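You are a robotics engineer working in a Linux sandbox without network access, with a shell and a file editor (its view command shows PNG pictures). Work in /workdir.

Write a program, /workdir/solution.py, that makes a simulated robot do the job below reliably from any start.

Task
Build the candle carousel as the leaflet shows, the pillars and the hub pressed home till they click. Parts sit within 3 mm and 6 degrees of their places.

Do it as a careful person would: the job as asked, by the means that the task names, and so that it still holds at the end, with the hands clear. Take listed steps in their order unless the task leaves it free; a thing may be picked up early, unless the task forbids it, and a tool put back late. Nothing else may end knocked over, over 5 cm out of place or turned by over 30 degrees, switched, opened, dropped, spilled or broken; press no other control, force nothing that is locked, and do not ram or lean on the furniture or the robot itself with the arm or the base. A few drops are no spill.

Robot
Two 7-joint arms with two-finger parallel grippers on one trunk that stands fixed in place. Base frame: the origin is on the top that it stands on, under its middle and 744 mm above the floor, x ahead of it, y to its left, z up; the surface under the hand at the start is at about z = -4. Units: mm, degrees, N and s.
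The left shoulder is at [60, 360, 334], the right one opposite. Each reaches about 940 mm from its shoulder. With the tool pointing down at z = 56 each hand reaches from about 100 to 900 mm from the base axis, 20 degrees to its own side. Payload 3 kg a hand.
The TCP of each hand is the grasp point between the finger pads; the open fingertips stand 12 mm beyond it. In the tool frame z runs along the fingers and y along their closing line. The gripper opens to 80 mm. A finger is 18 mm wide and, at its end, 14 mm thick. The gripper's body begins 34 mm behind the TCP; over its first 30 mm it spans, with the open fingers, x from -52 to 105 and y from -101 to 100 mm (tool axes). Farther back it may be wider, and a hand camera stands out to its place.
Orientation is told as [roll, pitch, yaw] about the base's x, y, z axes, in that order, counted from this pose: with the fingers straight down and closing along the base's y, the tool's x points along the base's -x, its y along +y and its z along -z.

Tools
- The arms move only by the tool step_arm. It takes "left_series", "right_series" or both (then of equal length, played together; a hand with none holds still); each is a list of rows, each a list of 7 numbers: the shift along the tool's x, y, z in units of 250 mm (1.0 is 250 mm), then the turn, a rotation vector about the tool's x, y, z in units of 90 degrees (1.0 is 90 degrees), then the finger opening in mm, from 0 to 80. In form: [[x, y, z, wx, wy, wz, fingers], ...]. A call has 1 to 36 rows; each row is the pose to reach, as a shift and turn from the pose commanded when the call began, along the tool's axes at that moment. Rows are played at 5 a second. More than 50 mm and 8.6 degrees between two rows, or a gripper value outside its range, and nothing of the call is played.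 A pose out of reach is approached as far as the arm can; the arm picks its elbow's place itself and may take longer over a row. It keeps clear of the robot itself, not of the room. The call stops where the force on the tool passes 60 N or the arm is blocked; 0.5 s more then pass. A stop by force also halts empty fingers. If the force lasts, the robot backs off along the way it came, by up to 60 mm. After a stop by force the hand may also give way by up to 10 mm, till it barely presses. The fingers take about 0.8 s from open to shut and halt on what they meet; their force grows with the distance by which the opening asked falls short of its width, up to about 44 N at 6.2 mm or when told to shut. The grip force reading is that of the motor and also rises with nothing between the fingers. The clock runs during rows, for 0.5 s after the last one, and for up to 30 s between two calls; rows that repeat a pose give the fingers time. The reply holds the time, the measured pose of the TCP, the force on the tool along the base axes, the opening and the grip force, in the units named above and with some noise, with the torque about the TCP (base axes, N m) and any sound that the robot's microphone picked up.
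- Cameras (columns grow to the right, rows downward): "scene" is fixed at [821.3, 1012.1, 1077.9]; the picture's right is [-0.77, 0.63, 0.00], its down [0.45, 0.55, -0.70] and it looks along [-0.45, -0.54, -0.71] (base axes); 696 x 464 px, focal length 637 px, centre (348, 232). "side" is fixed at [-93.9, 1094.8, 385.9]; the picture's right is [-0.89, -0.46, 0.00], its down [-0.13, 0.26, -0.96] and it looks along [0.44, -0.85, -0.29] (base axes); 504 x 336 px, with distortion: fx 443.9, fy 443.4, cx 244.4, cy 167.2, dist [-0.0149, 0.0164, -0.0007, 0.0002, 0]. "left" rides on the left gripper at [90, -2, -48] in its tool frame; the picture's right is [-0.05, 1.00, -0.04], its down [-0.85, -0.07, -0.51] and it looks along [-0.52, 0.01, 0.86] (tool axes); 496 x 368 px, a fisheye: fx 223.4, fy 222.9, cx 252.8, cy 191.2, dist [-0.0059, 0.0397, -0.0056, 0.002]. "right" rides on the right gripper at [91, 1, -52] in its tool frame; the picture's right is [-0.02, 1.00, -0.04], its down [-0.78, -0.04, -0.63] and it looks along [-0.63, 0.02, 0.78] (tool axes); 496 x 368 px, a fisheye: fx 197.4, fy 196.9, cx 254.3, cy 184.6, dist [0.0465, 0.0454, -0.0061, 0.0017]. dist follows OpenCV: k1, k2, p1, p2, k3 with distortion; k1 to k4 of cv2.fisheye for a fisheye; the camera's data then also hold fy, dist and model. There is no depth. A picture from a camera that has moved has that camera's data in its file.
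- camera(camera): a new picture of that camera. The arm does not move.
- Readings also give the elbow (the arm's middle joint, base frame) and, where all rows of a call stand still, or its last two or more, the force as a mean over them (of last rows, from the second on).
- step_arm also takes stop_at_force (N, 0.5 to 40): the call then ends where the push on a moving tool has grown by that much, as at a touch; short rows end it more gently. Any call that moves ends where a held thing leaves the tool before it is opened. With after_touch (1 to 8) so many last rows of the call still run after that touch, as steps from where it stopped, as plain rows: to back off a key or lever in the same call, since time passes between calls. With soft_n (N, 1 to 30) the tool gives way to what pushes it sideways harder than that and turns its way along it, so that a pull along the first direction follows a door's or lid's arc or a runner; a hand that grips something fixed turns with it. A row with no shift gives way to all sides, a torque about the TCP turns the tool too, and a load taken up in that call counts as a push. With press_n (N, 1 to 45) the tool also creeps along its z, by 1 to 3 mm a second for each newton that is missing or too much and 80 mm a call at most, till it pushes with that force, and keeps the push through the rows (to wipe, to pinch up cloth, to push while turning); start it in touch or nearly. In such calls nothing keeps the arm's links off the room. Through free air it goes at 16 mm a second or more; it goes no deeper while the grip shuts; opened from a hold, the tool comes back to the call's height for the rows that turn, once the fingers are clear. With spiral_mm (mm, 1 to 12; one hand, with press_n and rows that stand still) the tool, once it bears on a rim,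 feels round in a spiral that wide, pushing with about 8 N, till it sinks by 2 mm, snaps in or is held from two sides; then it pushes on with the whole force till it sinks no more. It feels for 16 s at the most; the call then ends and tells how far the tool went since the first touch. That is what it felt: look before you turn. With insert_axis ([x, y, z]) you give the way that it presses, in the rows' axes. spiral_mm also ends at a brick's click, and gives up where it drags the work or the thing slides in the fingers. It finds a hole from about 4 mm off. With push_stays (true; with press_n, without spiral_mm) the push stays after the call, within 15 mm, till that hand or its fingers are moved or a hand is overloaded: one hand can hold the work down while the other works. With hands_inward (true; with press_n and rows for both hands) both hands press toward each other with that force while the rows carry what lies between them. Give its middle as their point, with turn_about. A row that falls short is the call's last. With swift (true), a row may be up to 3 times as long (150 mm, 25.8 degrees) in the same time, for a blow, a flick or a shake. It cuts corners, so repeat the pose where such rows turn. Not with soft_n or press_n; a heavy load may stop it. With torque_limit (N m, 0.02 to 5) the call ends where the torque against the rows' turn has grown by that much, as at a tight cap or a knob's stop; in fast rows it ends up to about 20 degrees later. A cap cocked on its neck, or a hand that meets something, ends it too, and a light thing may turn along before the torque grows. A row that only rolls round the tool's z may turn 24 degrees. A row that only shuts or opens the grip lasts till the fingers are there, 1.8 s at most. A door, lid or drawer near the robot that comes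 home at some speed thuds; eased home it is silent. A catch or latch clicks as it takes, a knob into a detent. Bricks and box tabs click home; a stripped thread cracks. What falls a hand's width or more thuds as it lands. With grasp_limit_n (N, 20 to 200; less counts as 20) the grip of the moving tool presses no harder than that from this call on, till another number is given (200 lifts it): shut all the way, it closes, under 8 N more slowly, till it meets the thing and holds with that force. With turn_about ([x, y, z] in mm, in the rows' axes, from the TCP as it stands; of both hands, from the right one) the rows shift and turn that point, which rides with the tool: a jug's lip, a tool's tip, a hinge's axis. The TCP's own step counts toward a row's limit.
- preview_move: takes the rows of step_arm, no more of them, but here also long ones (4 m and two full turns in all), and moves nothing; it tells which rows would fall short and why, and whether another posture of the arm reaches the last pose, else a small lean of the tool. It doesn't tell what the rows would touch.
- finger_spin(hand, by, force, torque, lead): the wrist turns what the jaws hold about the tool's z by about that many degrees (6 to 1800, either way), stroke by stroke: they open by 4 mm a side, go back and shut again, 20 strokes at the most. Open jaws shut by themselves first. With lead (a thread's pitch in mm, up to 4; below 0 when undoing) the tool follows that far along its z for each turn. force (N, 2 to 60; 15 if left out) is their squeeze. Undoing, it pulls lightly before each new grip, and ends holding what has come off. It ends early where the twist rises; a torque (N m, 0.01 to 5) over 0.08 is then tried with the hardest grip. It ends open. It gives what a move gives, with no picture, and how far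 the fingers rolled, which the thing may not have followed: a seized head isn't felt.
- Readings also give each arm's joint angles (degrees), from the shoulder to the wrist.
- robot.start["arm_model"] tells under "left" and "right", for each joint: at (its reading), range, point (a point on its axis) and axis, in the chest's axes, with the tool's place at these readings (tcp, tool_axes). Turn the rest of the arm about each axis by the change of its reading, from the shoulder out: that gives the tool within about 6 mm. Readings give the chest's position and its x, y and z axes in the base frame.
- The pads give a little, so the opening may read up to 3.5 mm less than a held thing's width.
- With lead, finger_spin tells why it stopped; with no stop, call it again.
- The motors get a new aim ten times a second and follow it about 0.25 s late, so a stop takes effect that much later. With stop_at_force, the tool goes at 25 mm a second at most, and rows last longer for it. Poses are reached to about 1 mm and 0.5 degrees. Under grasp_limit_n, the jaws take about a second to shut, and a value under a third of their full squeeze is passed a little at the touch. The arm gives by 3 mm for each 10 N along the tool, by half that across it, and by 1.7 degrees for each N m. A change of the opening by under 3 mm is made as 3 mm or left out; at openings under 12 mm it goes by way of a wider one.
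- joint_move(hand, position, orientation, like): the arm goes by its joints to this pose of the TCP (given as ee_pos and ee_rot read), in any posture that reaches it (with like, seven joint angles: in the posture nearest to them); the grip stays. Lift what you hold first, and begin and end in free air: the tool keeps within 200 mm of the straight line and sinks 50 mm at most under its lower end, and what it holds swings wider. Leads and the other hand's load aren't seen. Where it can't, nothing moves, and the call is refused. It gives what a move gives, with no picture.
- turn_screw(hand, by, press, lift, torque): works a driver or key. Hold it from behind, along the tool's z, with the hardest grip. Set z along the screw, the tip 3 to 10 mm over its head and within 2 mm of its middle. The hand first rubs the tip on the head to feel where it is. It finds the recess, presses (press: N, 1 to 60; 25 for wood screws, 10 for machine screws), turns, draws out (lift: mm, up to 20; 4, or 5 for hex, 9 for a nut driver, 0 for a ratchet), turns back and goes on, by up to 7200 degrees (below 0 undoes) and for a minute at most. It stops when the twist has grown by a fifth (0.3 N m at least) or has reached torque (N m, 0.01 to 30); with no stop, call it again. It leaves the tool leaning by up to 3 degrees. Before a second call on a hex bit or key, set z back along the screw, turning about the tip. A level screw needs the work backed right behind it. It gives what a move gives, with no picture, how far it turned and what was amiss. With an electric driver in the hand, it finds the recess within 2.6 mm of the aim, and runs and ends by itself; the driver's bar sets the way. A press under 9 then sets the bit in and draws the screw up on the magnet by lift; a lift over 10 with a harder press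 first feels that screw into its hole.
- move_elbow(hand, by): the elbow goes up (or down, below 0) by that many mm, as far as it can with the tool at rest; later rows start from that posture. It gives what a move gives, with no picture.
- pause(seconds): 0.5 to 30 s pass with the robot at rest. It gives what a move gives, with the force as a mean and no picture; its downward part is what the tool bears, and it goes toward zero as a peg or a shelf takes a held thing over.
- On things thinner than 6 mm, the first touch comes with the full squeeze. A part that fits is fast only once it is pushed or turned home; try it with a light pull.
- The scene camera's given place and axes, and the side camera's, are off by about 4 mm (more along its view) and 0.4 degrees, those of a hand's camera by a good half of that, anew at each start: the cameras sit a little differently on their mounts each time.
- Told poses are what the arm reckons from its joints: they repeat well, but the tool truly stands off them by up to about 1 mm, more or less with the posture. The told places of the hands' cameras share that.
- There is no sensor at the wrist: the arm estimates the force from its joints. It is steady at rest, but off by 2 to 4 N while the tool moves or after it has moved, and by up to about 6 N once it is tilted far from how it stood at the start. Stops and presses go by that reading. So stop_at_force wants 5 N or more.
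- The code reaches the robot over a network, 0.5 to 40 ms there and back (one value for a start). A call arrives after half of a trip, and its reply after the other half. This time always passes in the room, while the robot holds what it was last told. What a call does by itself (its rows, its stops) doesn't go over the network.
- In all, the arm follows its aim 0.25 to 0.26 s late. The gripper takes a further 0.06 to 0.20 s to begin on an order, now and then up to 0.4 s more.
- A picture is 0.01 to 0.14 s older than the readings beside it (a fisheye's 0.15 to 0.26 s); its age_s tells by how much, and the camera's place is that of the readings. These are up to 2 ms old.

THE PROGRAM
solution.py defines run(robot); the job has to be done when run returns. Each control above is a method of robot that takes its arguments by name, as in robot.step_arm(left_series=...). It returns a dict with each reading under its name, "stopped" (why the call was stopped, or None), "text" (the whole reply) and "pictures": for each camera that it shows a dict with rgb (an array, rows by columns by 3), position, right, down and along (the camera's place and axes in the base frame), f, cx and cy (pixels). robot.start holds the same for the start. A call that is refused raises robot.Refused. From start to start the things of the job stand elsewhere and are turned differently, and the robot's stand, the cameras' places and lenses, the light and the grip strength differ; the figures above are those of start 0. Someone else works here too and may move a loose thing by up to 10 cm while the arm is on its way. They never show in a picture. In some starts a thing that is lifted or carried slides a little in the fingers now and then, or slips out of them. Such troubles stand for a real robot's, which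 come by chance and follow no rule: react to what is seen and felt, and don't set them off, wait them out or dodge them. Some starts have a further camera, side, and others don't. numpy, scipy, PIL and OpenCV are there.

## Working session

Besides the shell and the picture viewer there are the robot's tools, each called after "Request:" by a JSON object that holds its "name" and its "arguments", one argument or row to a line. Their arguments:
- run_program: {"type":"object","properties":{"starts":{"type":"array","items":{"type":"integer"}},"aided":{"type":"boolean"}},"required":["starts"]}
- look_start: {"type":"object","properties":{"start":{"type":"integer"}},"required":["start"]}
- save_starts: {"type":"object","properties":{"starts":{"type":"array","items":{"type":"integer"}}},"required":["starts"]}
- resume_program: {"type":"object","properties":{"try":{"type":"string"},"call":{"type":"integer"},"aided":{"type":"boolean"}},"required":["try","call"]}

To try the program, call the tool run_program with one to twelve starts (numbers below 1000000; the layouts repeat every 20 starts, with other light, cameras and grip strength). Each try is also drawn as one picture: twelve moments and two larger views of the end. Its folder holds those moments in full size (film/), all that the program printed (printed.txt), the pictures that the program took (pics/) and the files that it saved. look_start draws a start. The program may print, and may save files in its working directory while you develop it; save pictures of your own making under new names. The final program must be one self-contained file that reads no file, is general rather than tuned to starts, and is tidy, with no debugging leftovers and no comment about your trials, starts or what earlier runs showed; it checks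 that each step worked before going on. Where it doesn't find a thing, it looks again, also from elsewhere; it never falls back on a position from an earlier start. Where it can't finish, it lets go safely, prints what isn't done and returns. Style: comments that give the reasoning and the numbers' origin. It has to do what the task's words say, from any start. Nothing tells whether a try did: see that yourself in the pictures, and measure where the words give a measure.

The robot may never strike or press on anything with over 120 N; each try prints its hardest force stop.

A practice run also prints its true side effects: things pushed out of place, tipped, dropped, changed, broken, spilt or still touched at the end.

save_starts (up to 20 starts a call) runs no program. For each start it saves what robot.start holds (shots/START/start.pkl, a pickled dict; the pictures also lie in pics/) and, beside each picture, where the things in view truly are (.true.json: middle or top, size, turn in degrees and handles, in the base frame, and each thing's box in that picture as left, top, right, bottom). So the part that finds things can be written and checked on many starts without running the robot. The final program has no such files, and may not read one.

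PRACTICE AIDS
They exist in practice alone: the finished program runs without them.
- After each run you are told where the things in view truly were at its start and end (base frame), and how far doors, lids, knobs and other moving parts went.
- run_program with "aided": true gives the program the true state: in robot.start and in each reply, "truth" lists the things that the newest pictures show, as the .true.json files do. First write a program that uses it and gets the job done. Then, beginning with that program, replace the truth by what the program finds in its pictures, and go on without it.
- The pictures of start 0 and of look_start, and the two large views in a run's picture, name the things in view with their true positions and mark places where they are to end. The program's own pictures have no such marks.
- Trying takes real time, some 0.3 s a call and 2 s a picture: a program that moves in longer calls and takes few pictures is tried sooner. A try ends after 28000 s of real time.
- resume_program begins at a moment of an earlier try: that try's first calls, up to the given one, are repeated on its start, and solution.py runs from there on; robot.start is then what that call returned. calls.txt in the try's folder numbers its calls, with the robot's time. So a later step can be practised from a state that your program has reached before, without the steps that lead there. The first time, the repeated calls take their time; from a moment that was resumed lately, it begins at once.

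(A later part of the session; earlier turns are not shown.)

```bash
cd /workdir && cat > dev/t37.py <<'E'
import glob,re,numpy as np
for d in sorted(glob.glob('/workdir/runs/0[12-9]*')):
    try: L=open(d+'/printed.txt').read().split('\n')
    except: continue
    last=None
    for l in L:
        m=re.match(r'\[(\d+) \d+s\] +(held|!! side) (\w+) agr ([\d.]+) n (\d+) tcp \[(.*?)\] rot \[(.*?)\] .* w ([\d.]+) ?(?:\| true mid-mine \[(.*?)\].*tilt (\d+))?',l)
        if not m: continue
        f=lambda s:np.array(s.split(),float) if s else np.zeros(3)
        t,r,e=f(m[6]),f(m[7]),f(m[9])
        if (np.linalg.norm(t)>3.5 or np.abs(r[:2]).max()>5 or (abs(e[2])>4 and m[3] not in('vane','crown','disc'))) and m[3]!=last:
            last=m[3]; print(d[14:],m[1],m[3],m[4],m[5],'tcp',t,'rot',r,'w',m[8],'err',e,m[10])
E
python3 dev/t37.py | sed 's/  */ /g' | tail -50
```

```text
011_start3 157 disc 0.71 322 tcp [-0.1 -0.8 -1.2] rot [ 5.5 -0.4 -3.3] w 14.7 err [-0.8 0.2 0.3] 0
019_start10 243 tree 0.50 33 tcp [0.1 0.1 0.4] rot [-0. 0.3 -0.7] w 12.0 err [ 1. -0.3 -4.3] 5
020_start5 372 candle 0.92 43 tcp [-3.4 0.1 15.8] rot [-0.1 -1.8 -1.2] w 11.5 err [-1.7 -0.3 -2.7] 1
021_start0 854 vane 0.92 170 tcp [0.5 0.3 2.5] rot [ 0.7 -6. 0.3] w 10.0 err [-0. -0.4 -2.1] 8
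021_start1 470 pillar 0.47 130 tcp [ 4. -0.3 3.2] rot [ 0.6 -6.5 0.6] w 4.3 err [0. 0. 0.] None
021_start10 829 vane 0.90 84 tcp [3.8 0.3 4.3] rot [ 0.7 -6.1 0.7] w 10.3 err [ 1.9 -1.3 -7.3] 4
021_start5 469 pillar 0.80 117 tcp [-2.8 0.2 21. ] rot [0.3 0.4 0.4] w 14.7 err [0. 0. 0.] None
021_start7 185 disc 0.92 383 tcp [ 0.2 -0.2 -0.5] rot [-8. -0. 3.] w 14.8 err [-0.9 0.2 -0.8] 0
025_start5 869 vane 0.93 140 tcp [-1.9 0.5 2.9] rot [-0.1 1.3 0. ] w 10.1 err [-1.3 1.9 -0.3] 1
026_start14 116 spindle 0.92 68 tcp [-0.5 0.2 23.2] rot [-0.1 -3.7 -0.5] w 5.5 err [-4. 4.6 21. ] 0
026_start18 365 bell 0.93 65 tcp [-0.1 0. 4. ] rot [-0. -0.7 -0.3] w 16.8 err [-1.7 1.7 1.4] 4
026_start18 628 crown 0.58 338 tcp [-3. 0.4 4. ] rot [-2.5 8.2 5.3] w 24.3 err [ 21.6 -24.5 -5.6] 0
026_start18 792 vane 0.68 116 tcp [-2.2 -0.1 6.1] rot [-0. 2.8 0.3] w 10.5 err [-3. -0.3 0.4] 5
026_start19 182 disc 0.92 374 tcp [-0.1 -0.3 -0.8] rot [ 5.1 0. -2. ] w 15.8 err [-0.2 0.7 0.2] 0
033_start14 109 spindle 0.89 75 tcp [-4.6 0.2 20.9] rot [-0.2 -1.3 -0.3] w 4.3 err [-4.8 5.7 17.4] 0
033_start14 318 toadstool 0.90 98 tcp [-3.9 -0.2 3.1] rot [-0. 0.9 0.1] w 23.8 err [0.9 1.2 5.3] 21
033_start18 390 bell 0.95 74 tcp [-0.3 0.2 3.9] rot [-0.1 -0.3 -0.7] w 16.8 err [0.6 2.3 1.8] 4
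033_start6 231 bell 0.76 37 tcp [ 2.9 0.2 -0.3] rot [ 0.1 -5.4 0.7] w 17.2 err [-0.6 -0.1 -3. ] 1
033_start7 89 spindle 0.93 67 tcp [ 0.3 0. 28.8] rot [-0.3 -4.2 -0.1] w 5.5 err [-3.3 3.5 27.3] 0
033_start7 164 disc 0.23 348 tcp [-30.2 -0.4 24.2] rot [-0.2 11.2 1. ] w 14.8 err [ 1.2 -0.5 0.1] 1
033_start7 334 tree 0.92 87 tcp [-0.9 1.7 9.4] rot [-0.1 1. -1.5] w 15.2 err [-1.1 1.6 2. ] 0
```

```bash
cd /workdir && head -c 1500 dev/replay.py; echo; echo ----; cat dev/show.py | head -30; dev/pp.sh 033_start7 120 200 190
```

```text
"replay(run, own=True): runs the run's own solution.py (or the current src) against its recorded replies; returns its globals"
import os,sys,subprocess,pickle,io,contextlib
os.environ['REPLAY']='1'
class End(BaseException): pass
class Tape:
    class Refused(Exception): pass
    def __init__(s,log,upto): s.log=log; s.start=log[0][2]; s.i=0; s.upto=upto
    def __getattr__(s,name):
        def f(**k):
            s.i+=1
            if s.i>=len(s.log) or s.i>s.upto or s.log[s.i][0]!=name: raise End()
            o=s.log[s.i][2]
            if isinstance(o,str): raise s.Refused(o)
            return o
        return f
def replay(run,upto=1e9,own=True,quiet=True):
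    p=f'/workdir/runs/{run}/solution.py'
    if not own:
        tail=[l for l in open(p) if l.startswith('RESUME=')]; p=f'/tmp/rp_{os.getpid()}.py'
        subprocess.run(['python3','/workdir/dev/build.py','out='+p],capture_output=True); open(p,'a').write(''.join(tail))
    G={'__name__':'sol'}; exec(compile(open(p).read(),p,'exec'),G)
    with contextlib.redirect_stdout(io.StringIO() if quiet else sys.stdout):
        try: G['run'](Tape(pickle.load(open(f'/workdir/runs/{run}/log.pkl','rb')),upto-(G['RESUME'][0] if G['RESUME'] else 0)))
        except End: pass
    return G

----
"show.py run n1 n2 ... : overlays of the sightings made at these call numbers"
from lab import *
from replay import replay
ns=list(map(int,sys.argv[2:])); G=replay(sys.argv[1],max(ns)); ims=[]
for n,tag,S in G['SIGHTS']:
    if n in ns:
        for v in S.views:
            im=overlay(v,[(l,S.pose) for l in S.lines if l.view is v],400)
            cv2.putText(im,f'{n} {tag} pic{v.n}',(3,14),0,.5,(0,255,255)); ims.append(im)
save(ims,'/workdir/v/a.png')
[122 174s] width 15.6 exp 16.0
[122 174s] PLACE disc right [ 372. -135. 69.] yaw 34 tilt -0 cost 0.0 q [ 36. 4. -0. 159. 1. 17. 1.] cpu 28
[127 181s] held disc agr 0.97 n 412 tcp [0.2 0.1 0.1] rot [-0.1 -0.2 -0.3] foot [0.1 0.2 0.1] w 15.6 |  [ 0.3 -0.6 -1.4] foot 60.0 tilt 0 yaw -140.0
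[131 184s] held disc agr 0.97 n 411 tcp [-0. 0. 0.] rot [-0. 0. -0.] foot [-0. 0. 0.] w 15.6 |  [ 0. 0.1 -1.2] foot 43.0 tilt 1 yaw -140.0
[137 189s] feel miss [ 0.7 -0.1 2.3] dF [ 1.5 -0.3 6. ]
[141 193s] check disc agr 0.98 n 451 in seat [0.6 0.1 0.5] lean 0.3 yaw -179.2 |  [ 1.2 0.5 -0.2] foot 37.0 tilt 0 yaw -140.0
[141 193s] PICK disc right [ 372. -136. 63.] yaw -87 tilt 71 cost 2.8 q [ 10. 13. 0. 156. 93. 70. 12.] cpu 29
[148 202s] sight disc agr 0.93 n 184 d [0.7 0.1 0.6] rot [0.2 0.1 1.1] in seat [0.3 0.1 0.5] lean 0.2 yaw -179.3 |  [ 0.5 0.4 -0.8] foot 37.0 tilt 0 yaw -140.0
[150 205s] feel miss [-0.1 -0.4 0.2] dF [-0.4 0.6 1.9]
[152 206s] sight disc agr 0.93 n 525 d [ 0.2 -0.2 -0.6] rot [-0.1 -0.2 -0.1] in seat [ 0.5 0.3 -0.3] lean 0.1 yaw -179.3 |  [ 0.3 0.6 -0.2] foot 37.0 tilt 0 yaw -140.0
[158 211s] width 14.8 exp 16.0
[158 211s] PLACE disc right [397. -71. 74.] yaw 94 tilt 71 cost 13.2 q [ 58. 21. -0. 109. -37. 112. -29.] cpu 29
[164 219s] held disc agr 0.23 n 348 tcp [-30.2 -0.4 24.2] rot [-0.2 11.2 1. ] foot [-28.2 -0.8 28.9] w 14.8 |  [ 1.2 -0.5 0.1] foot 247.0 tilt 1 yaw 25.0
[164 219s] !! disc: the disc does not show in the fingers as it was taken
[164 219s] PLACE disc right [397. -71. 74.] yaw 94 tilt 71 cost 23.2 q [ 58. 21. -0. 109. -37. 112. -29.] cpu 31
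[169 224s] held disc agr 0.21 n 344 tcp [-29.9 -0.3 23.9] rot [-0.1 11.2 0.7] foot [-27.9 -0.6 28.6] w 14.8 |  [ 0.7 -0.1 -0.8] foot 247.0 tilt 1 yaw 26.0
[169 224s] !! disc: the disc does not show in the fingers as it was taken
[169 224s] PLACE disc right [397. -71. 74.] yaw 94 tilt 71 cost 33.2 q [ 58. 21. -0. 109. -37. 112. -29.] cpu 32
[173 228s] held disc agr 0.18 n 317 tcp [-25.6 1.3 12.4] rot [-1.3 14.9 0.9] foot [-22.8 1.1 18.5] w 14.8 |  [ 0.8 -0.2 -3.3] foot 243.0 tilt 3 yaw 26.0
[173 228s] !! disc: the disc does not show in the fingers as it was taken
[183 243s] feel miss [-0.4 -0.4 4.4] dF [ 1.3 -0.1 1.8]
[185 245s] !! disc: it was put down, as a fresh grip may do better
[185 245s] PICK disc right [ 372. -136. 67.] yaw -104 tilt 71 cost 2.3 q [ 14. 9. -0. 163. 115. 67. 8.] cpu 34
[189 249s] sight disc agr 0.91 n 165 d [-1. -1.4 -3. ] rot [ 0.3 0.3 -13.1] in seat [-1.7 -0.9 0.1] lean 0.3 yaw 167.4 |  [ 0.6 0.5 -0.6] foot 37.0 tilt 0 yaw -153.0
[189 249s] !! disc: a close look calls for another plan
[189 249s] PICK disc right [ 371. -138. 64.] yaw -63 tilt 71 cost 0.6 q [ 9. 19. 0. 144. 68. 77. 16.] cpu 35
[192 253s] sight disc agr 0.95 n 325 d [ 0.8 -0.1 -0.1] rot [-0. -0. -0.1] in seat [-1.3 -1. -0. ] lean 0.3 yaw 167.4 |  [-0.2 0.5 -0.5] foot 37.0 tilt 0 yaw -153.0
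[194 256s] feel miss [-0.4 0.1 -0.4] dF [1.8 0.1 0.3]
[196 257s] sight disc agr 0.95 n 703 d [ 0.1 -0.1 -0.4] rot [-0.1 -0.1 0. ] in seat [-1.2 -0.8 -0.6] lean 0.2 yaw 167.4 |  [-0.3 0.6 -0.1] foot 37.0 tilt 0 yaw -153.0
 
```

```bash
cd /workdir/dev && cat > t38.py <<'E'
from lab import *
from replay import replay
G=replay('033_start7',164); globals().update({k:v for k,v in G.items() if k not in('__name__','print')})
b=G['BUILDER']; S=G['SIGHTS'][-1][2]; view=S.views[0]; th=b.world.the('disc')
taken=view.tool@b.source.local; others=[*b.world.solids(),(view.hand,view.tool)]
A=Sighting([(th.shape,np.eye(4))],[view],taken,(1,.7,.4,.7,1.5,4),others,view.tool)
Z=Sighting([(th.shape,np.eye(4))],[view],taken,(0,)*6,others,view.tool)
B=Sighting([(th.shape,np.eye(4))],[view],taken,(1,.7,.4,5,3,5),others,view.tool,reach=8)
for s in (Z,A,B):
    M=inverse(view.tool)@s.pose@inverse(b.source.local); print(s.agreement,s.count,M[:3,3],turn_of(M[:3,:3]))
save([overlay(view,[(l,s.pose) for l in s.lines],420) for s in (Z,B)],'/workdir/v/a.png')
E
rm -f ../v/a.png; OMP_NUM_THREADS=1 python3 t38.py
```

```text
0.29087389750655945 362 [-0. -0. -0.] [ 0. -0.  0.]
0.45541952118528767 351 [-0.15 -0.46 -0.13] [-0.11 -0.88  0.59]
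0.8665929980815664 342 [ 0.   -0.32 -0.26] [-13.28  -1.     5.  ]
```

View /workdir/v/a.png

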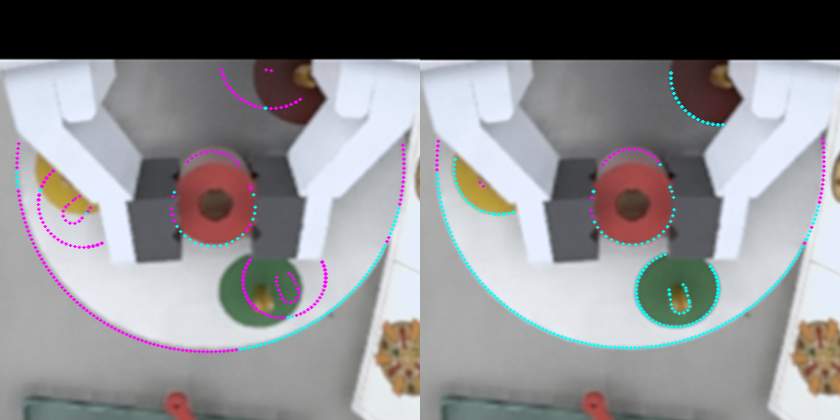

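```bash
cd /workdir && cat src/c_kin.py; cat dev/t17.py; dev/pp.sh 033_start13 490 560 170 | head -24
```

```text
class Chain:
    """An arm's kinematics, from robot.start["arm_model"]; it serves to choose postures."""

    def __init__(self, model, chest):
        self.zero = np.array(model["at"], float)
        self.low, self.high = np.array(model["range"], float).T
        self.points = apply(chest, model["point"])
        self.axes = unit(np.array(model["axis"], float) @ chest[:3, :3].T)
        tool = Rotation.from_matrix(np.array(model["tool_axes"], float).T).as_matrix()
        self.tool = chest @ pose(model["tcp"], tool)
        self.shoulder = self.points[0]

    def forward(self, joints):
        """The tool's pose, and a point on each joint's axis with that axis."""
        R, t = np.eye(3), np.zeros(3)
        points, axes = np.empty((7, 3)), np.empty((7, 3))
        for i, change in enumerate(joints - self.zero):
            points[i], axes[i] = R @ self.points[i] + t, R @ self.axes[i]
            R = R @ turn(self.axes[i] * change)
            t = points[i] - R @ self.points[i]
        return pose(t, R) @ self.tool, points, axes

    def is_easy(self, joints):
        """Whether every joint has some degrees left; nearer to a limit the robot swings its elbow out."""
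        return joints is not None and np.minimum(joints - self.low, self.high - joints).min() > 2.5

    def solve(self, goal, seed, tidying=0):
        """Joints near seed that reach goal, or None.

        For the first tidying steps the spare freedom raises the elbow (third joint to 0) and avoids limits.
        """
        joints = np.array(seed, float)
        for step in range(tidying + 30):
            T, points, axes = self.forward(joints)
            # 300 mm of shift count like one radian of turn.
            miss = np.r_[(goal[:3, 3] - T[:3, 3]) / 300, cv2.Rodrigues(goal[:3, :3] @ T[:3, :3].T)[0].ravel()]
            if step > tidying and norm(miss) < 0.002:
                return joints
            J = np.vstack([np.cross(axes, T[:3, 3] - points).T / 300, axes.T])
            back = J.T @ np.linalg.inv(J @ J.T + 0.002 * np.eye(6))
            change = np.degrees(back @ miss)
            if step < tidying:
                wish = np.clip(joints, self.low + 20, self.high - 20) - joints
                wish[2] = -0.4 * joints[2]
                change += wish - back @ (J @ wish)
            change *= min(1.0, 25 / max(np.abs(change).max(), 1e-9))
            joints = np.clip(joints + change, self.low + 1, self.high - 1)
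        return None

    def postures(self, goal):
        """The distinct elbow-up postures that reach goal, the least twisted forearm first."""
        found = []
        heading = bearing(goal[:3, 3] - 200 * goal[:3, 2] - self.shoulder) * self.axes[0, 2]
        for twist in (0, 100, -100):
            seed = vec(heading, 0, 0, 130, twist, 60, -45)
            # The last joint only rolls the tool, so its seed follows from the roll that is missing.
            T, _, axes = self.forward(seed)
            x_axis = turn_onto(goal[:3, 2], T[:3, 2]) @ goal[:3, 0]
            seed[6] += np.degrees(np.arctan2(np.cross(T[:3, 0], x_axis) @ axes[6], T[:3, 0] @ x_axis))
            joints = self.solve(goal, seed, tidying=14)
            # With a straight wrist and a twisted forearm the arm can hardly lift the tool.
            if not self.is_easy(joints) or abs(joints[2]) > 20 or (joints[5] < 8 and abs(joints[4]) > 30):
                continue
            if all(norm(joints - other) > 40 for other in found):
                found.append(joints)
        return sorted(found, key=lambda joints: abs(joints[4]))

"why no plan: t17.py run n"
import sys,collections
from snapl import load
G,b=load(sys.argv[1],int(sys.argv[2])); globals().update({k:v for k,v in G.items() if k!='print'})
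S=[]; old=Stand.__init__
def init(s,arm,subject,grasp,opening,*a,**k): old(s,arm,subject,grasp,opening,*a,**k); s.opening=opening; S.append(s)
Stand.__init__=init
seats=next(filter(None,map(b.open_seats,STEPS)))
t=time.process_time()
try:
    m=b.plan([b.arm],[b.arm.held],seats) if b.arm.held else b.next_pick(seats); print('plan',m.cost,[(e.arm.name,e.tool[:3,3].round(),e.posture.round(),round(np.degrees(np.arcsin(e.tool[2,0])))) for e in (m.pick,m.place) if e])
    e=m.pick or m.place
    if e:
        a=e.arm; balls=a.surroundings(); print('from',a.joints.round(),[(len(p),j.round()) for p,j in a.ways_up(a.joints,balls)],'\nto',[(len(p),j.round()) for p,j in a.ways_up(e.posture,balls)],bool(a.route(a.joints,e.posture)))
except Failed as e: print(e)
print('cpu',time.process_time()-t)
R=collections.defaultdict(list)
for s in S: R[s.arm.name,type(s.subject).__name__,round(np.degrees(np.arctan2(s.grasp[2,0],-s.grasp[2,2])))].append(s)
if len(sys.argv)<4:
  for k,v in sorted(R.items()):
    ok=[s for s in v if s.cost<np.inf]
    print(k,v[0].tool[:3,3].round(),len(v),'fit',len(ok),'posture',sum(s.posture is not None for s in ok[:60]),'best gap %.1f'%max(s.arm.gap(s.arm.hand(s.opening),s.tool,s.balls) for s in v))
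[491 576s] feel miss [0.4 0. 2.2] dF [0.4 2.4 4.5]
[493 578s] >> step_arm None ['heard: snap']
[494 578s] press [(0.0, 4), (-0.2, 10), (-1.3, 15), (-1.3, 8)] [ 0.3 -0.6 -1.3] [-1.5 3.6 8. ]
[498 582s] check pillar agr 0.90 n 116 in seat [ 0.1 -0.3 -0.1] lean 0.3 yaw 72.0 
[498 582s] PICK pillar left [560. 158. 13.] yaw 46 tilt 21 cost 6.9 q [ 17. 32. -1. 115. 22. 49. 46.] cpu 60
[499 584s] !! pillar: the left arm has no free way
[506 592s] search pillar {} [] 1.0s
[506 592s] PICK pillar left [560. 160. 8.] yaw 47 tilt 20 cost 30.3 q [ 17. 32. -0. 116. 22. 47. 47.] cpu 62
[506 592s] !! pillar: the left arm has no free way
[512 602s] search pillar {} [] 1.2s
[512 602s] PICK pillar left [560. 160. 9.] yaw 47 tilt 20 cost 37.7 q [ 17. 32. -0. 116. 22. 47. 47.] cpu 64
[512 602s] !! pillar: the left arm has no free way
[518 613s] search pillar {} [] 1.1s
[518 613s] !! pillar: no hand can take it
[524 623s] search pillar {} [] 1.0s
[524 623s] PICK pillar left [560. 160. 7.] yaw 47 tilt 19 cost 52.2 q [ 17. 32. -0. 116. 22. 46. 48.] cpu 68
[524 623s] !! pillar: the left arm has no free way
[530 634s] search pillar {} [] 0.9s
[530 634s] !! pillar: no hand can take it
[536 644s] search pillar {} [] 1.0s
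[536 644s] PICK pillar left [560. 160. 8.] yaw 47 tilt 20 cost 57.9 q [ 17. 32. -0. 116. 22. 47. 47.] cpu 71
[536 644s] !! pillar: the left arm has no free way
[542 654s] search pillar {} [] 1.1s
[542 654s] PICK pillar left [560. 160. 7.] yaw 47 tilt 19 cost 70.3 q [ 17. 32. -0. 117. 22. 46. 48.] cpu 73
```

```bash
cd /workdir && cat dev/kinsim.py; cd dev; OMP_NUM_THREADS=1 python3 t17.py 033_start13 506 | head -30
```

```text
"kinsim.py from to [drop|kind] [v]: plans and travels on jittered layouts with an ideal robot and no vision"
import sys,glob,pickle,types,time,subprocess,os,io,zlib,traceback
p=f'/tmp/ks_{os.getpid()}.py'; subprocess.run(['python3','/workdir/dev/build.py','final','out='+p],capture_output=True)
H=open('/workdir/dev/hooks.py').read()
exec(compile(open(p).read(),p,'exec')); exec(H[H.index('class Un('):H.index('def snap(')]); exec(H[H.index('def upgrade('):H.index('real_run=')])
import builtins; np.set_printoptions(suppress=True,precision=1,linewidth=200)
LAY={}
for f in sorted(glob.glob('/workdir/runs/019_*/snaps.pkl')+glob.glob('/workdir/runs/02[16]_*/snaps.pkl')+glob.glob('/workdir/runs/033_*/snaps.pkl')): LAY[int(f.split('start')[1].split('/')[0])%20]=f
MODE=sys.argv[3] if len(sys.argv)>3 else ''; V='v' in sys.argv[3:]
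class Fake:
    class Refused(Exception): pass
    def reply(s,stopped=None):
        o={'stopped':stopped}
        for a in B.arms:
            T=s.T[a.name]; o.update({a.name+'_ee_rot':Rotation.from_matrix(T[:3,:3]@FINGERS_DOWN).as_euler('xyz',degrees=True),a.name+'_ee_pos':T[:3,3],a.name+'_joint angles':s.q[a.name],a.name+'_wrist_force':(0,0,0),a.name+'_gripper_width':s.w[a.name]})
        return o
    def pause(s,seconds): return s.reply()
    def joint_move(s,hand,position,orientation,like):
        a=B.arms[hand=='right']; s.q[hand]=vec(*like); s.T[hand]=a.chain.forward(s.q[hand])[0]; return s.reply()
    def step_arm(s,**k):
        hand='left' if 'left_series' in k else 'right'; a=B.arms[hand=='right']; T0=s.T[hand]
        for r in np.array(k[hand+'_series']):
            T=T0@pose(r[:3]*250,turn(r[3:6]*90)); q=a.chain.solve(T,s.q[hand])
            if q is None: break
            s.q[hand],s.T[hand],s.w[hand]=q,T,r[6] or s.shut[hand]
        return s.reply()
LOG=[]
def print(*a):
    LOG.append(' '.join(map(str,a)))
    if V: builtins.print('   ',*a)
NS=types.SimpleNamespace
Arm.look=lambda s:NS(); Lookout.watch=lambda s,a:NS(); Builder.sight=lambda s,t,v:NS(pose=t.pose); Builder.check=lambda s,*a:None
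Builder.sight_held=lambda s,*a,**k:None; Builder.press=lambda s,a,seat:a.heard.add('snap')
def loc(s,t,views,*a): t.lost=not views; return bool(views)
Lookout.locate=loc
opick,oplace=Builder.pick,Builder.place
def drop(w,th,centre,spread,standing=False):
    sh=th.shape
    for _ in range(500):
        if standing: T=upright(th.pose[:3,3]*UP,rng.uniform(0,360))
        else:
            rests=[d for d in sh.rests if (abs(d[2])<0.7 or th.kind in THREADED+('vane',))]
            R=turn(UP*rng.uniform(0,360))@turn_onto(rests[rng.integers(len(rests))]+1e-6,-UP)
            T=pose((*-(R@sh.middle)[:2],w.table+4.8-(sh.skin@R[2]).min()),R)
        T=shifted(T,(*(centre[:2]+rng.normal(size=2)*spread),0)); spread*=1.01
        b=w.obstacles([th,w.the('tray')]); tr=w.the('tray')
        if sh.distance(apply(inverse(T),b[:,:3])).min()>(8 if standing else 0.5) and tr.shape.distance(apply(inverse(tr.pose)@T,sh.skin)).min()>-1.5 and apply(T,sh.skin)[:,0].min()>170: return T
    return th.pose
def pick(s,stand,grip):
    global DROP
    th=stand.subject; COST.append((round(stand.cost+stand.strain),'pick '+th.kind))
    if V: builtins.print('PICK',th.kind,stand.arm.name,stand.tool[:3,3].round(),stand.tool[:3,2],round(stand.cost,1),round(stand.strain,1),stand.posture.round(),grip.point)
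    home=th.pose; opick(s,stand,grip)
    if DROP and th.kind==DROP[0]:
        DROP[1]-=1
        if DROP[1]<0:
            DROP=None; th.attach(None); th.pose=home; th.pose=drop(s.world,th,th.middle,30); th.lost=True; th.staged=False; stand.arm.grip(30)
            raise Slipped(f'DROP {th.kind} {th.middle.round()} z {th.pose[:3,2]}')
def place(s,stand,grip):
    k=stand.arm.held.kind; COST.append((round(stand.cost+stand.strain),'place '+k))
    if V: builtins.print('PLACE',k,stand.arm.name,stand.tool[:3,3].round(),stand.tool[:3,2],round(stand.cost,1),round(stand.strain,1),stand.posture.round())
    oplace(s,stand,grip)
    if KIND and not DROP and all(t.seat in s.seats.values() for kk in (SPOTS if KIND in SPOTS else [KIND]) for t in s.world.all(kk)): raise Done()
otake=Builder.take_hold
def take(s,stand,grip): REC.shut[stand.arm.name]=grip.width*s.world.scale-1; otake(s,stand,grip)
Builder.take_hold=take
class Done(BaseException): pass
Builder.pick,Builder.place=pick,place
ok=0
for seed in range(int(sys.argv[1]),int(sys.argv[2])):
    rng=np.random.default_rng(seed); REC=Fake(); S=pickle.load(open(LAY.get(seed%20,LAY[3]),'rb')); B=Un(io.BytesIO(zlib.decompress(S[min(S)]))).load(); upgrade(B); w=B.world
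    B.lookout=Lookout(w,B.arms)
    REC.q={a.name:a.joints for a in B.arms}; REC.T={a.name:a.pose for a in B.arms}; REC.w={a.name:a.width for a in B.arms}; REC.shut={}
    if seed>=20:
        figs=[w.the(k) for k in SPOTS]; ps=[t.pose for t in figs]
        for t,i in zip(figs,rng.permutation(3)): t.pose=ps[i]
        for t in figs+w.all('hub')+w.all('disc'):
            for _ in range(20):
                T=shifted(t.pose,(*rng.uniform(-10,10,2),0))
                if t.shape.distance(apply(inverse(T),w.obstacles([t,w.the('tray')])[:,:3])).min()>14: t.pose=T; break
        for k in ('base','disc','hub'): w.the(k).pose=w.the(k).pose@upright((0,0,0),rng.uniform(0,360))
        M=upright((*rng.uniform(-15,15,2),0),rng.uniform(-1.5,1.5))
        for t in w.things: t.pose=M@t.pose
    KIND=DROP=None
    if MODE not in ('','v'):
        KIND=str(rng.choice(['spindle','disc',*SPOTS,'candle','pillar','crown','hub','vane'] if MODE=='drop' else list(SPOTS) if MODE=='fig' else [MODE])); DROP=[KIND,rng.integers(COUNTS[KIND])]
        for step in STEPS:
            if any(p[0]==KIND for p in step): break
            for seat in B.open_seats(step):
                t=next(t for t in w.all(seat.kind) if not t.seat); t.attach(seat.owner,seat); t.pose=seat.pose
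    LOG.clear(); COST=[]; t0=time.process_time(); res='ok'
    try: B.build(); B.park()
    except Done: pass
    except Failed as e: res='FAILED'
    except Exception: res='CRASH '+traceback.format_exc()[-600:]
    ok+=res=='ok'; u=[l for i,l in enumerate(LOG) if l not in LOG[:i]]
    if res!='ok' or len(LOG)>bool(KIND)*2 or V: builtins.print(seed,res,f'{time.process_time()-t0:.0f}s',len(LOG),u[:5],max(COST,default=''),flush=True)
builtins.print('ok',ok)
plan 80.93409286723221 [('left', array([560., 160.,   8.]), array([ 17.,  32.,  -0., 116.,  22.,  47.,  47.]), 20)]
from [ 24.  -4.   7. 132.   0.  51.  53.] [(1, array([ 24.,  -4.,   7., 132.,   0.,  51.,  53.])), (2, array([ 24.,  -6.,   7., 130.,   1.,  57.,  52.])), (3, array([ 24.,  -9.,   6., 126.,   1.,  63.,  52.])), (4, array([ 24., -10.,   6., 121.,   1.,  68.,  52.])), (5, array([ 24., -11.,   6., 116.,   1.,  74.,  52.])), (6, array([ 24., -11.,   6., 111.,   1.,  80.,  52.])), (7, array([ 24., -10.,   6., 104.,   1.,  86.,  52.])), (8, array([24., -9.,  6., 97.,  1., 92., 52.])), (9, array([24., -7.,  6., 88.,  0., 98., 52.])), (10, array([ 24.,  -3.,   6.,  77.,   0., 105.,  53.]))] 
to [(1, array([ 17.,  32.,  -0., 116.,  22.,  47.,  47.]))] False
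cpu 0.635094941
('left', 'Thing', -170) [525. 123.  -1.] 8 fit 0 posture 0 best gap -21.9
('left', 'Thing', -160) [525. 123.  -1.] 8 fit 0 posture 0 best gap -21.9
('left', 'Thing', -150) [525. 123.  -1.] 8 fit 0 posture 0 best gap -16.7
('left', 'Thing', -140) [525. 123.  -1.] 8 fit 0 posture 0 best gap -16.0
('left', 'Thing', -130) [525. 123.  -1.] 8 fit 0 posture 0 best gap -15.9
('left', 'Thing', -120) [525. 123.  10.] 8 fit 0 posture 0 best gap -14.5
('left', 'Thing', -110) [525. 123.  10.] 8 fit 0 posture 0 best gap -14.5
('left', 'Thing', -100) [525. 123.   9.] 8 fit 0 posture 0 best gap -10.8
('left', 'Thing', -90) [525. 123.   8.] 8 fit 0 posture 0 best gap -3.4
('left', 'Thing', -80) [525. 123.   9.] 8 fit 2 posture 0 best gap 7.9
('left', 'Thing', -70) [525. 123.  10.] 8 fit 1 posture 1 best gap 14.1
('left', 'Thing', -60) [525. 123.  10.] 8 fit 0 posture 0 best gap 13.4
('left', 'Thing', -50) [525. 123.  10.] 8 fit 0 posture 0 best gap 12.7
('left', 'Thing', -40) [525. 123.   9.] 8 fit 0 posture 0 best gap 14.4
('left', 'Thing', -20) [560. 160.  -0.] 32 fit 0 posture 0 best gap 30.0
('left', 'Thing', -10) [560. 160.  -0.] 32 fit 0 posture 0 best gap 30.0
('left', 'Thing', 0) [560. 160.  -0.] 30 fit 0 posture 0 best gap 27.9
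('left', 'Thing', 10) [560. 160.  -0.] 32 fit 0 posture 0 best gap 27.9
('left', 'Thing', 17) [560. 160.  -0.] 32 fit 0 posture 0 best gap 30.0
('left', 'Thing', 24) [560. 160.  -0.] 32 fit 0 posture 0 best gap 30.0
('left', 'Thing', 32) [560. 160.  -0.] 32 fit 0 posture 0 best gap 30.0
('left', 'Thing', 40) [560. 160.  -0.] 38 fit 0 posture 0 best gap 30.0
('left', 'Thing', 48) [560. 160.  -0.] 32 fit 0 posture 0 best gap 30.0
('left', 'Thing', 50) [525. 123.  -1.] 8 fit 0 posture 0 best gap 10.6
('left', 'Thing', 60) [525. 123.  10.] 8 fit 0 posture 0 best gap 13.4
('left', 'Thing', 70) [525. 123.  10.] 8 fit 0 posture 0 best gap 13.4
```

```bash
cd /workdir && cat dev/ed.py && cat > /tmp/e.py <<'E'
import sys; sys.path.insert(0,'/workdir/dev')
from ed import *
# --- arm
sub('h_arm','''    def grip(self, opening):
        opening = float(np.clip(opening, 0, 80))
        if opening != self.opening:
            self.opening = opening
            self.line(self.pose, dwell=1)
''','''    def grip(self, opening, **options):
        opening = float(np.clip(opening, 0, 80))
        if opening != self.opening:
            self.opening = opening
            self.line(self.pose, dwell=1, **options)
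''')
sub('h_arm','''        Close to a shoulder they bend away from it: it bulges, and the elbow can't fold all the way.
''','''        They bend aside where they must, first of all away from a shoulder, which bulges and folds the elbow.
''')
sub('h_arm','''        outward = unit(min(((path[0][:3, 3] - arm.chain.shoulder) * (1, 1, 0) for arm in (self, self.other)), key=norm))
''','''        outward = bearing(min((path[0][:3, 3] - arm.chain.shoulder for arm in (self, self.other)), key=norm))
''')
sub('h_arm','''            for out, needed in ((0, room - 4), (15, room), (35, room)):
                T = shifted(path[-1], 40 * UP + out * outward)
                higher = self.chain.solve(T, joints)
                if (self.chain.is_easy(higher) and self.link_gap(higher, balls) > min(0, self.link_gap(joints, balls))
                        and all((self.rooms(between(path[-1], T, share), balls) > np.minimum(8, needed)).all()
                                for share in ((0.33, 0.67, 1) if out else (1,)))):
''','''            for angle, aside in [(0, 0), *product((0, 180, 90, -90), (15, 35))]:
                T = shifted(path[-1], polar(aside, outward + angle, 40))
                higher, needed = self.chain.solve(T, joints), np.minimum(8, room if aside else room - 4)
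                if (self.chain.is_easy(higher) and self.link_gap(higher, balls) > min(0, self.link_gap(joints, balls))
                        and all((self.rooms(between(path[-1], T, share), balls) > needed).all()
                                for share in ((0.33, 0.67, 1) if aside else (1,)))):
''')
span('h_arm','    def climb(self):','    def travel(','''    def climb(self):
        """Backs out of a tight spot, upward or along the fingers, and leaves the elbow to the robot.

        Tells whether the hand has moved.
        """
        def room_toward(way):
            return np.min([self.rooms(shifted(self.pose, far * way), balls) for far in (13, 27, 40)], axis=0)

        balls, start = self.surroundings(), self.pose
        needed = np.minimum(3, self.rooms(start, balls) - 4)
        for _ in range(8):
            ways = [way for way in (UP, -self.pose[:3, 2]) if (room_toward(way) > needed).all()]
            if not ways or self.can_leave(self.joints, balls):
                break
            self.move(shifted(self.pose, 40 * max(ways, key=lambda way: room_toward(way).sum())), 100)
        return norm((self.pose - start)[:3, 3]) > 10

''')
sub('h_arm','''    def route(self, start, posture):''','''    def can_leave(self, joints, balls):
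        """Whether a way up leads as high as most things reach."""
        return any(path[-1][2, 3] > self.world.table + 200 for path, _ in self.ways_up(joints, balls))

    def route(self, start, posture):''')
span('h_arm','    def look_around(',None,'''    def look_at(self, point, distances, turns):
        """A view of a point, from the first distance and (yaw, tilt) of the hand that can be reached, as a list."""
        ray = unit(vec(-0.4, 0, 1))  # along it, in the tool's frame, the camera looks well past the fingers
        view = self.look_from(self.viewpoint(point - far * (tool_axes(*turned) @ ray), *turned)
                              for far, turned in product(distances, turns))
        return [view] if view else []

    def look_around(self, point, distance=260.0, sides=(-50, 50)):
        """Views of a point from above, one from each side of the line from the shoulder."""
        heading, views = bearing(point - self.chain.shoulder), []
        for side in sides:
            turns = [(heading + share * side, tilt) for share, tilt in ((1, 0), (1.7, 0), (1, 15), (0.5, 40))]
            views += self.look_at(point, distance + vec(0, 70, 150, 250), turns)
        return views

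    def look_across(self, point):
        """A view from the side, under the other hand, after which this arm parks again."""
        facing = bearing(self.chain.shoulder - point)  # tilted at this yaw, the fingers point away from the shoulder
        turns = product(facing - self.side * vec(40, 70, 10, 100, -30), (80, 95, 60))
        views = self.look_at(point, (230, 290, 360), list(turns))
        self.park()
        return views
''')
sub('i_plan','if any(arm.ways_up(joints, self.balls)):','if arm.can_leave(joints, self.balls):')
# --- world
sub('g_world','''doubt, reach = (6, 6, 6, 8, 8, 10), 1.6 * reach''','''doubt, reach = (6, 6, 6, 9, 9, doubt[5]), 1.6 * reach''')
sub('g_world','''        return likeliest(Sighting([(shape, np.eye(4))], views, T, doubt, others, pose(middle), reach) for T in guesses)''',
'''        about = pose(middle, guess[:3, :3])
        return likeliest(Sighting([(shape, np.eye(4))], views, T, doubt, others, about, reach) for T in guesses)''')
# --- build
span('k_build','    def sight_held(','    def take_hold(','''    def sight_held(self, view, doubted=False):
        """Corrects the part's pose in the fingers."""
        arm, thing, taken = self.arm, self.arm.held, view.tool @ self.source.local
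        views, others = [view], [*self.world.solids(), (view.hand, view.tool)]
        # Its errors are told at the TCP, with y along the closing line and z along the part.
        about = view.tool @ pose(axes=turn((0, bearing(self.source.local[[2, 0], 2]), 0)))
        spin = {"disc": 8, "crown": 8, "hub": 8, "vane": 4}.get(thing.kind, 0)  # a round neck rolls as the pads shut

        def fit(guess, doubt):
            return Sighting([(thing.shape, np.eye(4))], views, guess, doubt, others, about)

        def merit(rival):
            """The pictures and the opening must both agree, and a pose gains nothing by being half hidden."""
            x, y, z = apply(inverse(view.tool) @ rival.pose, thing.shape.skin).T
            pinched = y[(np.abs(x) < 10) & (z > -9) & (z < 13)]
            misfit = not len(pinched) or not -2 < np.ptp(pinched) - arm.width < 6
            return 0.4 + (rival.agreement - 0.4) * min(1, (rival.count + 1) / (seen.count + 1)) - 0.2 * misfit

        def as_taken():
            """One view tells little along its own line, and the part's height was well known when it was taken."""
            return likeliest(fit(nudged(taken, vec(0, 0, 0, 0, 0, rolled), about), (1, 0.7, 0.4, 0.7, 1.5, spin))
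                             for rolled in ((0, -12, 12) if thing.kind in THREADED else (0,)))

        def as_slid():
            """It may have slid down or turned, but only between the flat pads."""
            down = view.tool[:3, :3] @ unit(-view.tool[2, :3] * (1, 0, 1))
            hunted = (hunt(thing.shape, views, shifted(taken, down * slide), (2.5, 0, 3, 0, 5, spin), about, others)
                      for slide in range(0, 37, 6))
            return max((fit(T, (2, 0.7, 2, 0.7, 3, spin)) for T in (taken, *hunted)), key=merit)

        seen, doubted = as_taken(), doubted or arm.has_slid
        if not doubted and (merit(seen) < 0.85 or norm((seen.pose - taken)[:3, 3]) > 2):
            doubted = merit(seen) < 0.6 or merit(as_slid()) > merit(seen) + 0.06
        if doubted:
            views += arm.other.look_across(thing.middle)
            seen = as_taken()
            if merit(slid := as_slid()) > merit(seen) + 0.08 / len(views) * (not arm.has_slid):
                seen, self.source = slid, self.source._replace(local=inverse(view.tool) @ slid.pose)
        arm.known_width = arm.width
        if seen.agreement < (0.4 if thing.kind == "spindle" else 0.5):
            raise Failed(f"the {thing.kind} does not show in the fingers as it was taken")
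        thing.local, view.load[0] = inverse(view.tool) @ seen.pose, (thing.shape, seen.pose)
        return seen

''')
sub('k_build','''            short = arm.feel(goal)
            if short > (5 if lean_of(thing.pose) > 45 else 2):  # beside a lying part they may meet its ground
                raise Failed("the fingers touched something on their way down")
            views.append(arm.look())
            self.sight(thing, views)
            goal = thing.pose @ stand.grasp
            if short > 1.2:
                goal[2, 3] = max(goal[2, 3], arm.pose[2, 3])
            arm.settle(goal)
            arm.grip(0)
''','''            free, lying = arm.force, lean_of(thing.pose) > 45
            short, push = arm.feel(goal), (arm.force - free)[2]
            if short > (5 if lying else 2):
                raise Failed("the fingers touched something on their way down")
            if grounded := lying and (short > 1.2 or push > 4):  # they would drag the tray as they shut
                arm.move(shifted(arm.pose, UP * (1.5 + 0.3 * max(push, 0))))
            views.append(arm.look())
            self.sight(thing, views)
            goal = thing.pose @ stand.grasp
            if lying:
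                goal[2, 3] = max(goal[2, 3], arm.pose[2, 3] - (not grounded))
            arm.settle(goal)
            arm.grip(0, grasp_limit_n=20 if thing.kind in SPOTS else 200)  # a hard grip squeezes a taper out
''')
span('k_build','    def sits_right(','        shows = seen.agreement','''    def sits_right(self, thing, views, least):
        """Whether the views show a mounted part within the task's 3 mm and 6 degrees, and that sighting."""
        self.sight(thing.parent, views)
        seen = self.world.sight_mounted(thing, views)
        off = inverse(thing.seat.pose) @ seen.pose
        return seen.agreement > least and norm(off[:3, 3]) < 3 and lean_of(off) < 6, seen

    def check(self, thing, views, unpressed):
        """A part that isn't fast in its seat, not even as seen from other sides, is to be taken up again."""
        right, seen = self.sits_right(thing, views, 0.65)
        if not right:
            right, seen = self.sits_right(thing, views + self.arm.look_around(thing.middle, 170), 0.45)
''')
E
python3 /tmp/e.py && python3 dev/build.py && grep -h '  check' runs/02[16]*/printed.txt runs/033*/printed.txt | awk '{n[$4]++; if($6<=0.65) l[$4]++} END{for(k in n) print k,n[k],l[k]}'; grep -n "def bearing" -A3 src/b_geom.py
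```

```text
def sub(f,a,b):
    import glob
    p=glob.glob(f'/workdir/src/{f}*.py')[0] if '/' not in f else f; s=open(p).read()
    assert s.count(a)==1,(f,s.count(a),a[:80]); open(p,'w').write(s.replace(a,b))
def span(f,a,z,b):
    "replace from a up to (not including) z"
    import glob
    p=glob.glob(f'/workdir/src/{f}*.py')[0] if '/' not in f else f; s=open(p).read()
    assert s.count(a)==1,(f,s.count(a),a[:80]); i=s.index(a); j=s.index(z,i+1) if z else len(s); open(p,'w').write(s[:i]+b+s[j:])
2444 lines
crown 17 
bell 27 
spindle 25 5
vane 95 1
pillar 56 
hub 17 
candle 60 
tree 24 
disc 48 
toadstool 24 1
49:def bearing(v):
50-    return np.degrees(np.arctan2(v[1], v[0]))
51-
52-
```

```bash
cd /workdir/dev && python3 - <<'E'
from ed import *
sub('/workdir/dev/kinsim.py',"def loc(s,t,views,*a)","""if os.environ.get('ACROSS'):
    def sh(s,*a,**k):
        t=time.process_time(); o=s.arm.other; P=[]; Arm.look=lambda a:P.append((a.pose[:3,3].round(),a.joints.round())) or NS()
        v=o.look_across(s.arm.held.middle); builtins.print(s.arm.held.kind[:4],round(norm(P[0][0]-s.arm.held.middle)) if v else 'NONE',f'{time.process_time()-t:.0f}s',end='; ')
    Builder.sight_held=sh
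def loc(s,t,views,*a)""")
E
export OMP_NUM_THREADS=1; (ACROSS=1 timeout 500 python3 kinsim.py 7 9 > /tmp/a1.txt 2>&1 &) ; for s in 38 41 46; do timeout 170 python3 kinsim.py $s $((s+1)) v 2>&1 | awk '{a[NR]=$0} END{f=0; for(i=1;i<=NR;i++) if(a[i]~/^    /){f=i;break}; for(i=f-3;i<=f+4;i++) if(f) print a[i]; print a[NR-1]}' | cut -c1-200; done; cat /tmp/a1.txt
```

```text
PLACE candle right [ 417. -187.   70.] [-0.1  0.3 -0.9] 0.7 0.0 [ 25.   3.  -2. 154.  45.  29.  53.]
PICK candle right [329. 244.  53.] [ 0.3  0.2 -0.9] 1.2 0.0 [  69.   33.   -3.  113.  -27.   18. -125.] (0, 0, 56)
PLACE candle right [ 286. -150.   70.] [ 0.3 -0.1 -0.9] 1.5 4.5 [ 39.  -9.   2. 171. -63.  20. -57.]
    pillar: the right arm stopped: out of reach
    pillar: the right arm stopped: out of reach
    pillar: the right arm stopped: out of reach
    pillar: the right arm stopped: out of reach
    pillar: the right arm stopped: out of reach
38 FAILED 35s 16 ['pillar: the right arm stopped: out of reach'] (15, 'place tree')
41 ok 26s 0 [] (20, 'place disc')
46 ok 35s 0 [] (15, 'place vane')
spin 161 0s; spin 161 0s; disc 216 0s; disc 215 0s; disc 283 0s; disc 283 0s; toad 215 1s; toad 283 2s; bell 286 0s; bell 286 0s; tree 158 0s; tree 215 0s; cand 283 0s; cand 283 0s; cand 159 0s; cand 215 0s; cand 215 0s; cand 215 0s; pill 162 0s; pill 161 0s; pill 162 0s; pill 161 0s; pill 161 0s; pill 161 0s; crow 159 0s; crow 159 0s; hub 158 0s; hub 158 0s; vane 158 0s; vane 158 0s; vane 159 0s; vane 159 0s; vane 159 0s; vane 158 0s; vane 158 0s; vane 158 0s; vane 215 0s; vane 215 0s; vane 215 0s; vane 215 0s; spin 160 0s; spin 160 0s; disc 222 1s; disc 222 0s; disc 160 0s; disc 160 0s; bell 159 1s; bell 160 1s; toad 284 0s; toad 284 0s; tree 216 0s; tree 216 0s; cand 160 0s; cand 216 0s; cand 217 1s; cand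 216 1s; cand 216 0s; cand 216 0s; pill 159 0s; pill 160 0s; pill 160 0s; pill 159 0s; pill 160 0s; pill 160 0s; crow 165 0s; crow 165 0s; hub 165 0s; hub 164 0s; vane 165 0s; vane 165 0s; vane 164 0s; vane 164 0s; vane 165 0s; vane 164 0s; vane 165 0s; vane 165 0s; vane 165 0s; vane 165 0s; vane 222 0s; vane 222 0s; ok 2
```

```bash
cd /workdir/dev && python3 - <<'E'
from ed import *
sub('/workdir/dev/kinsim.py',"            if q is None: break\n","            if q is None:\n                if V: builtins.print('     stuck',T0[:3,3],s.T[hand][:3,3],T[:3,3],s.q[hand],[f.name for f in traceback.extract_stack()[-7:-3]])\n                break\n")
E
export OMP_NUM_THREADS=1; timeout 170 python3 kinsim.py 38 39 v 2>&1 | grep stuck | head -4; python3 - <<'E'
from snapl import load
G,b=load('033_start13',506); a=b.arms[1]; print(a.chain.low,a.chain.high)
E
```

```text
     stuck [ 285.9 -149.6  113.8] [ 281.6 -147.9  126.3] [ 277.4 -146.2  138.9] [ 36.3 -14.5   7.7 172.8 -52.1  20.8 -65.1] ['park', 'travel', 'climb', 'move']
     stuck [ 281.6 -147.9  126.3] [ 281.6 -147.9  126.3] [ 281.6 -147.9  139.7] [ 36.3 -14.5   7.7 172.8 -52.1  20.8 -65.1] ['park', 'travel', 'climb', 'move']
     stuck [ 281.6 -147.9  126.3] [ 281.6 -147.9  126.3] [ 281.6 -147.9  139.7] [ 36.3 -14.5   7.7 172.8 -52.1  20.8 -65.1] ['park', 'travel', 'climb', 'move']
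     stuck [ 281.6 -147.9  126.3] [ 281.6 -147.9  126.3] [ 281.6 -147.9  139.7] [ 36.3 -14.5   7.7 172.8 -52.1  20.8 -65.1] ['park', 'travel', 'climb', 'move']
[-164.  -99. -164.    6. -164.  -33. -209.] [164.  99. 164. 174. 164. 179. 119.]
```

```bash
cd /workdir/dev && python3 - <<'E'
from ed import *
sub('i_plan',"""        return np.maximum((abs(swing) - 15, fold - 160, abs(twist) - 50, 10 - bend), 0) @ (0.2, 0.3, 0.1, 0.3)""",
"""        excess = abs(swing) - 15, fold - 160, fold - 168, abs(twist) - 50, 10 - bend
        return np.maximum(excess, 0) @ (0.2, 0.3, 2, 0.1, 0.3)""")
E
cd .. && python3 dev/build.py; cd dev; export OMP_NUM_THREADS=1; (timeout 3000 sh -c "python3 kinsim.py 38 39; python3 kinsim.py 50 110" > /tmp/k2.txt 2>&1 &)
```

```text
2445 lines
```

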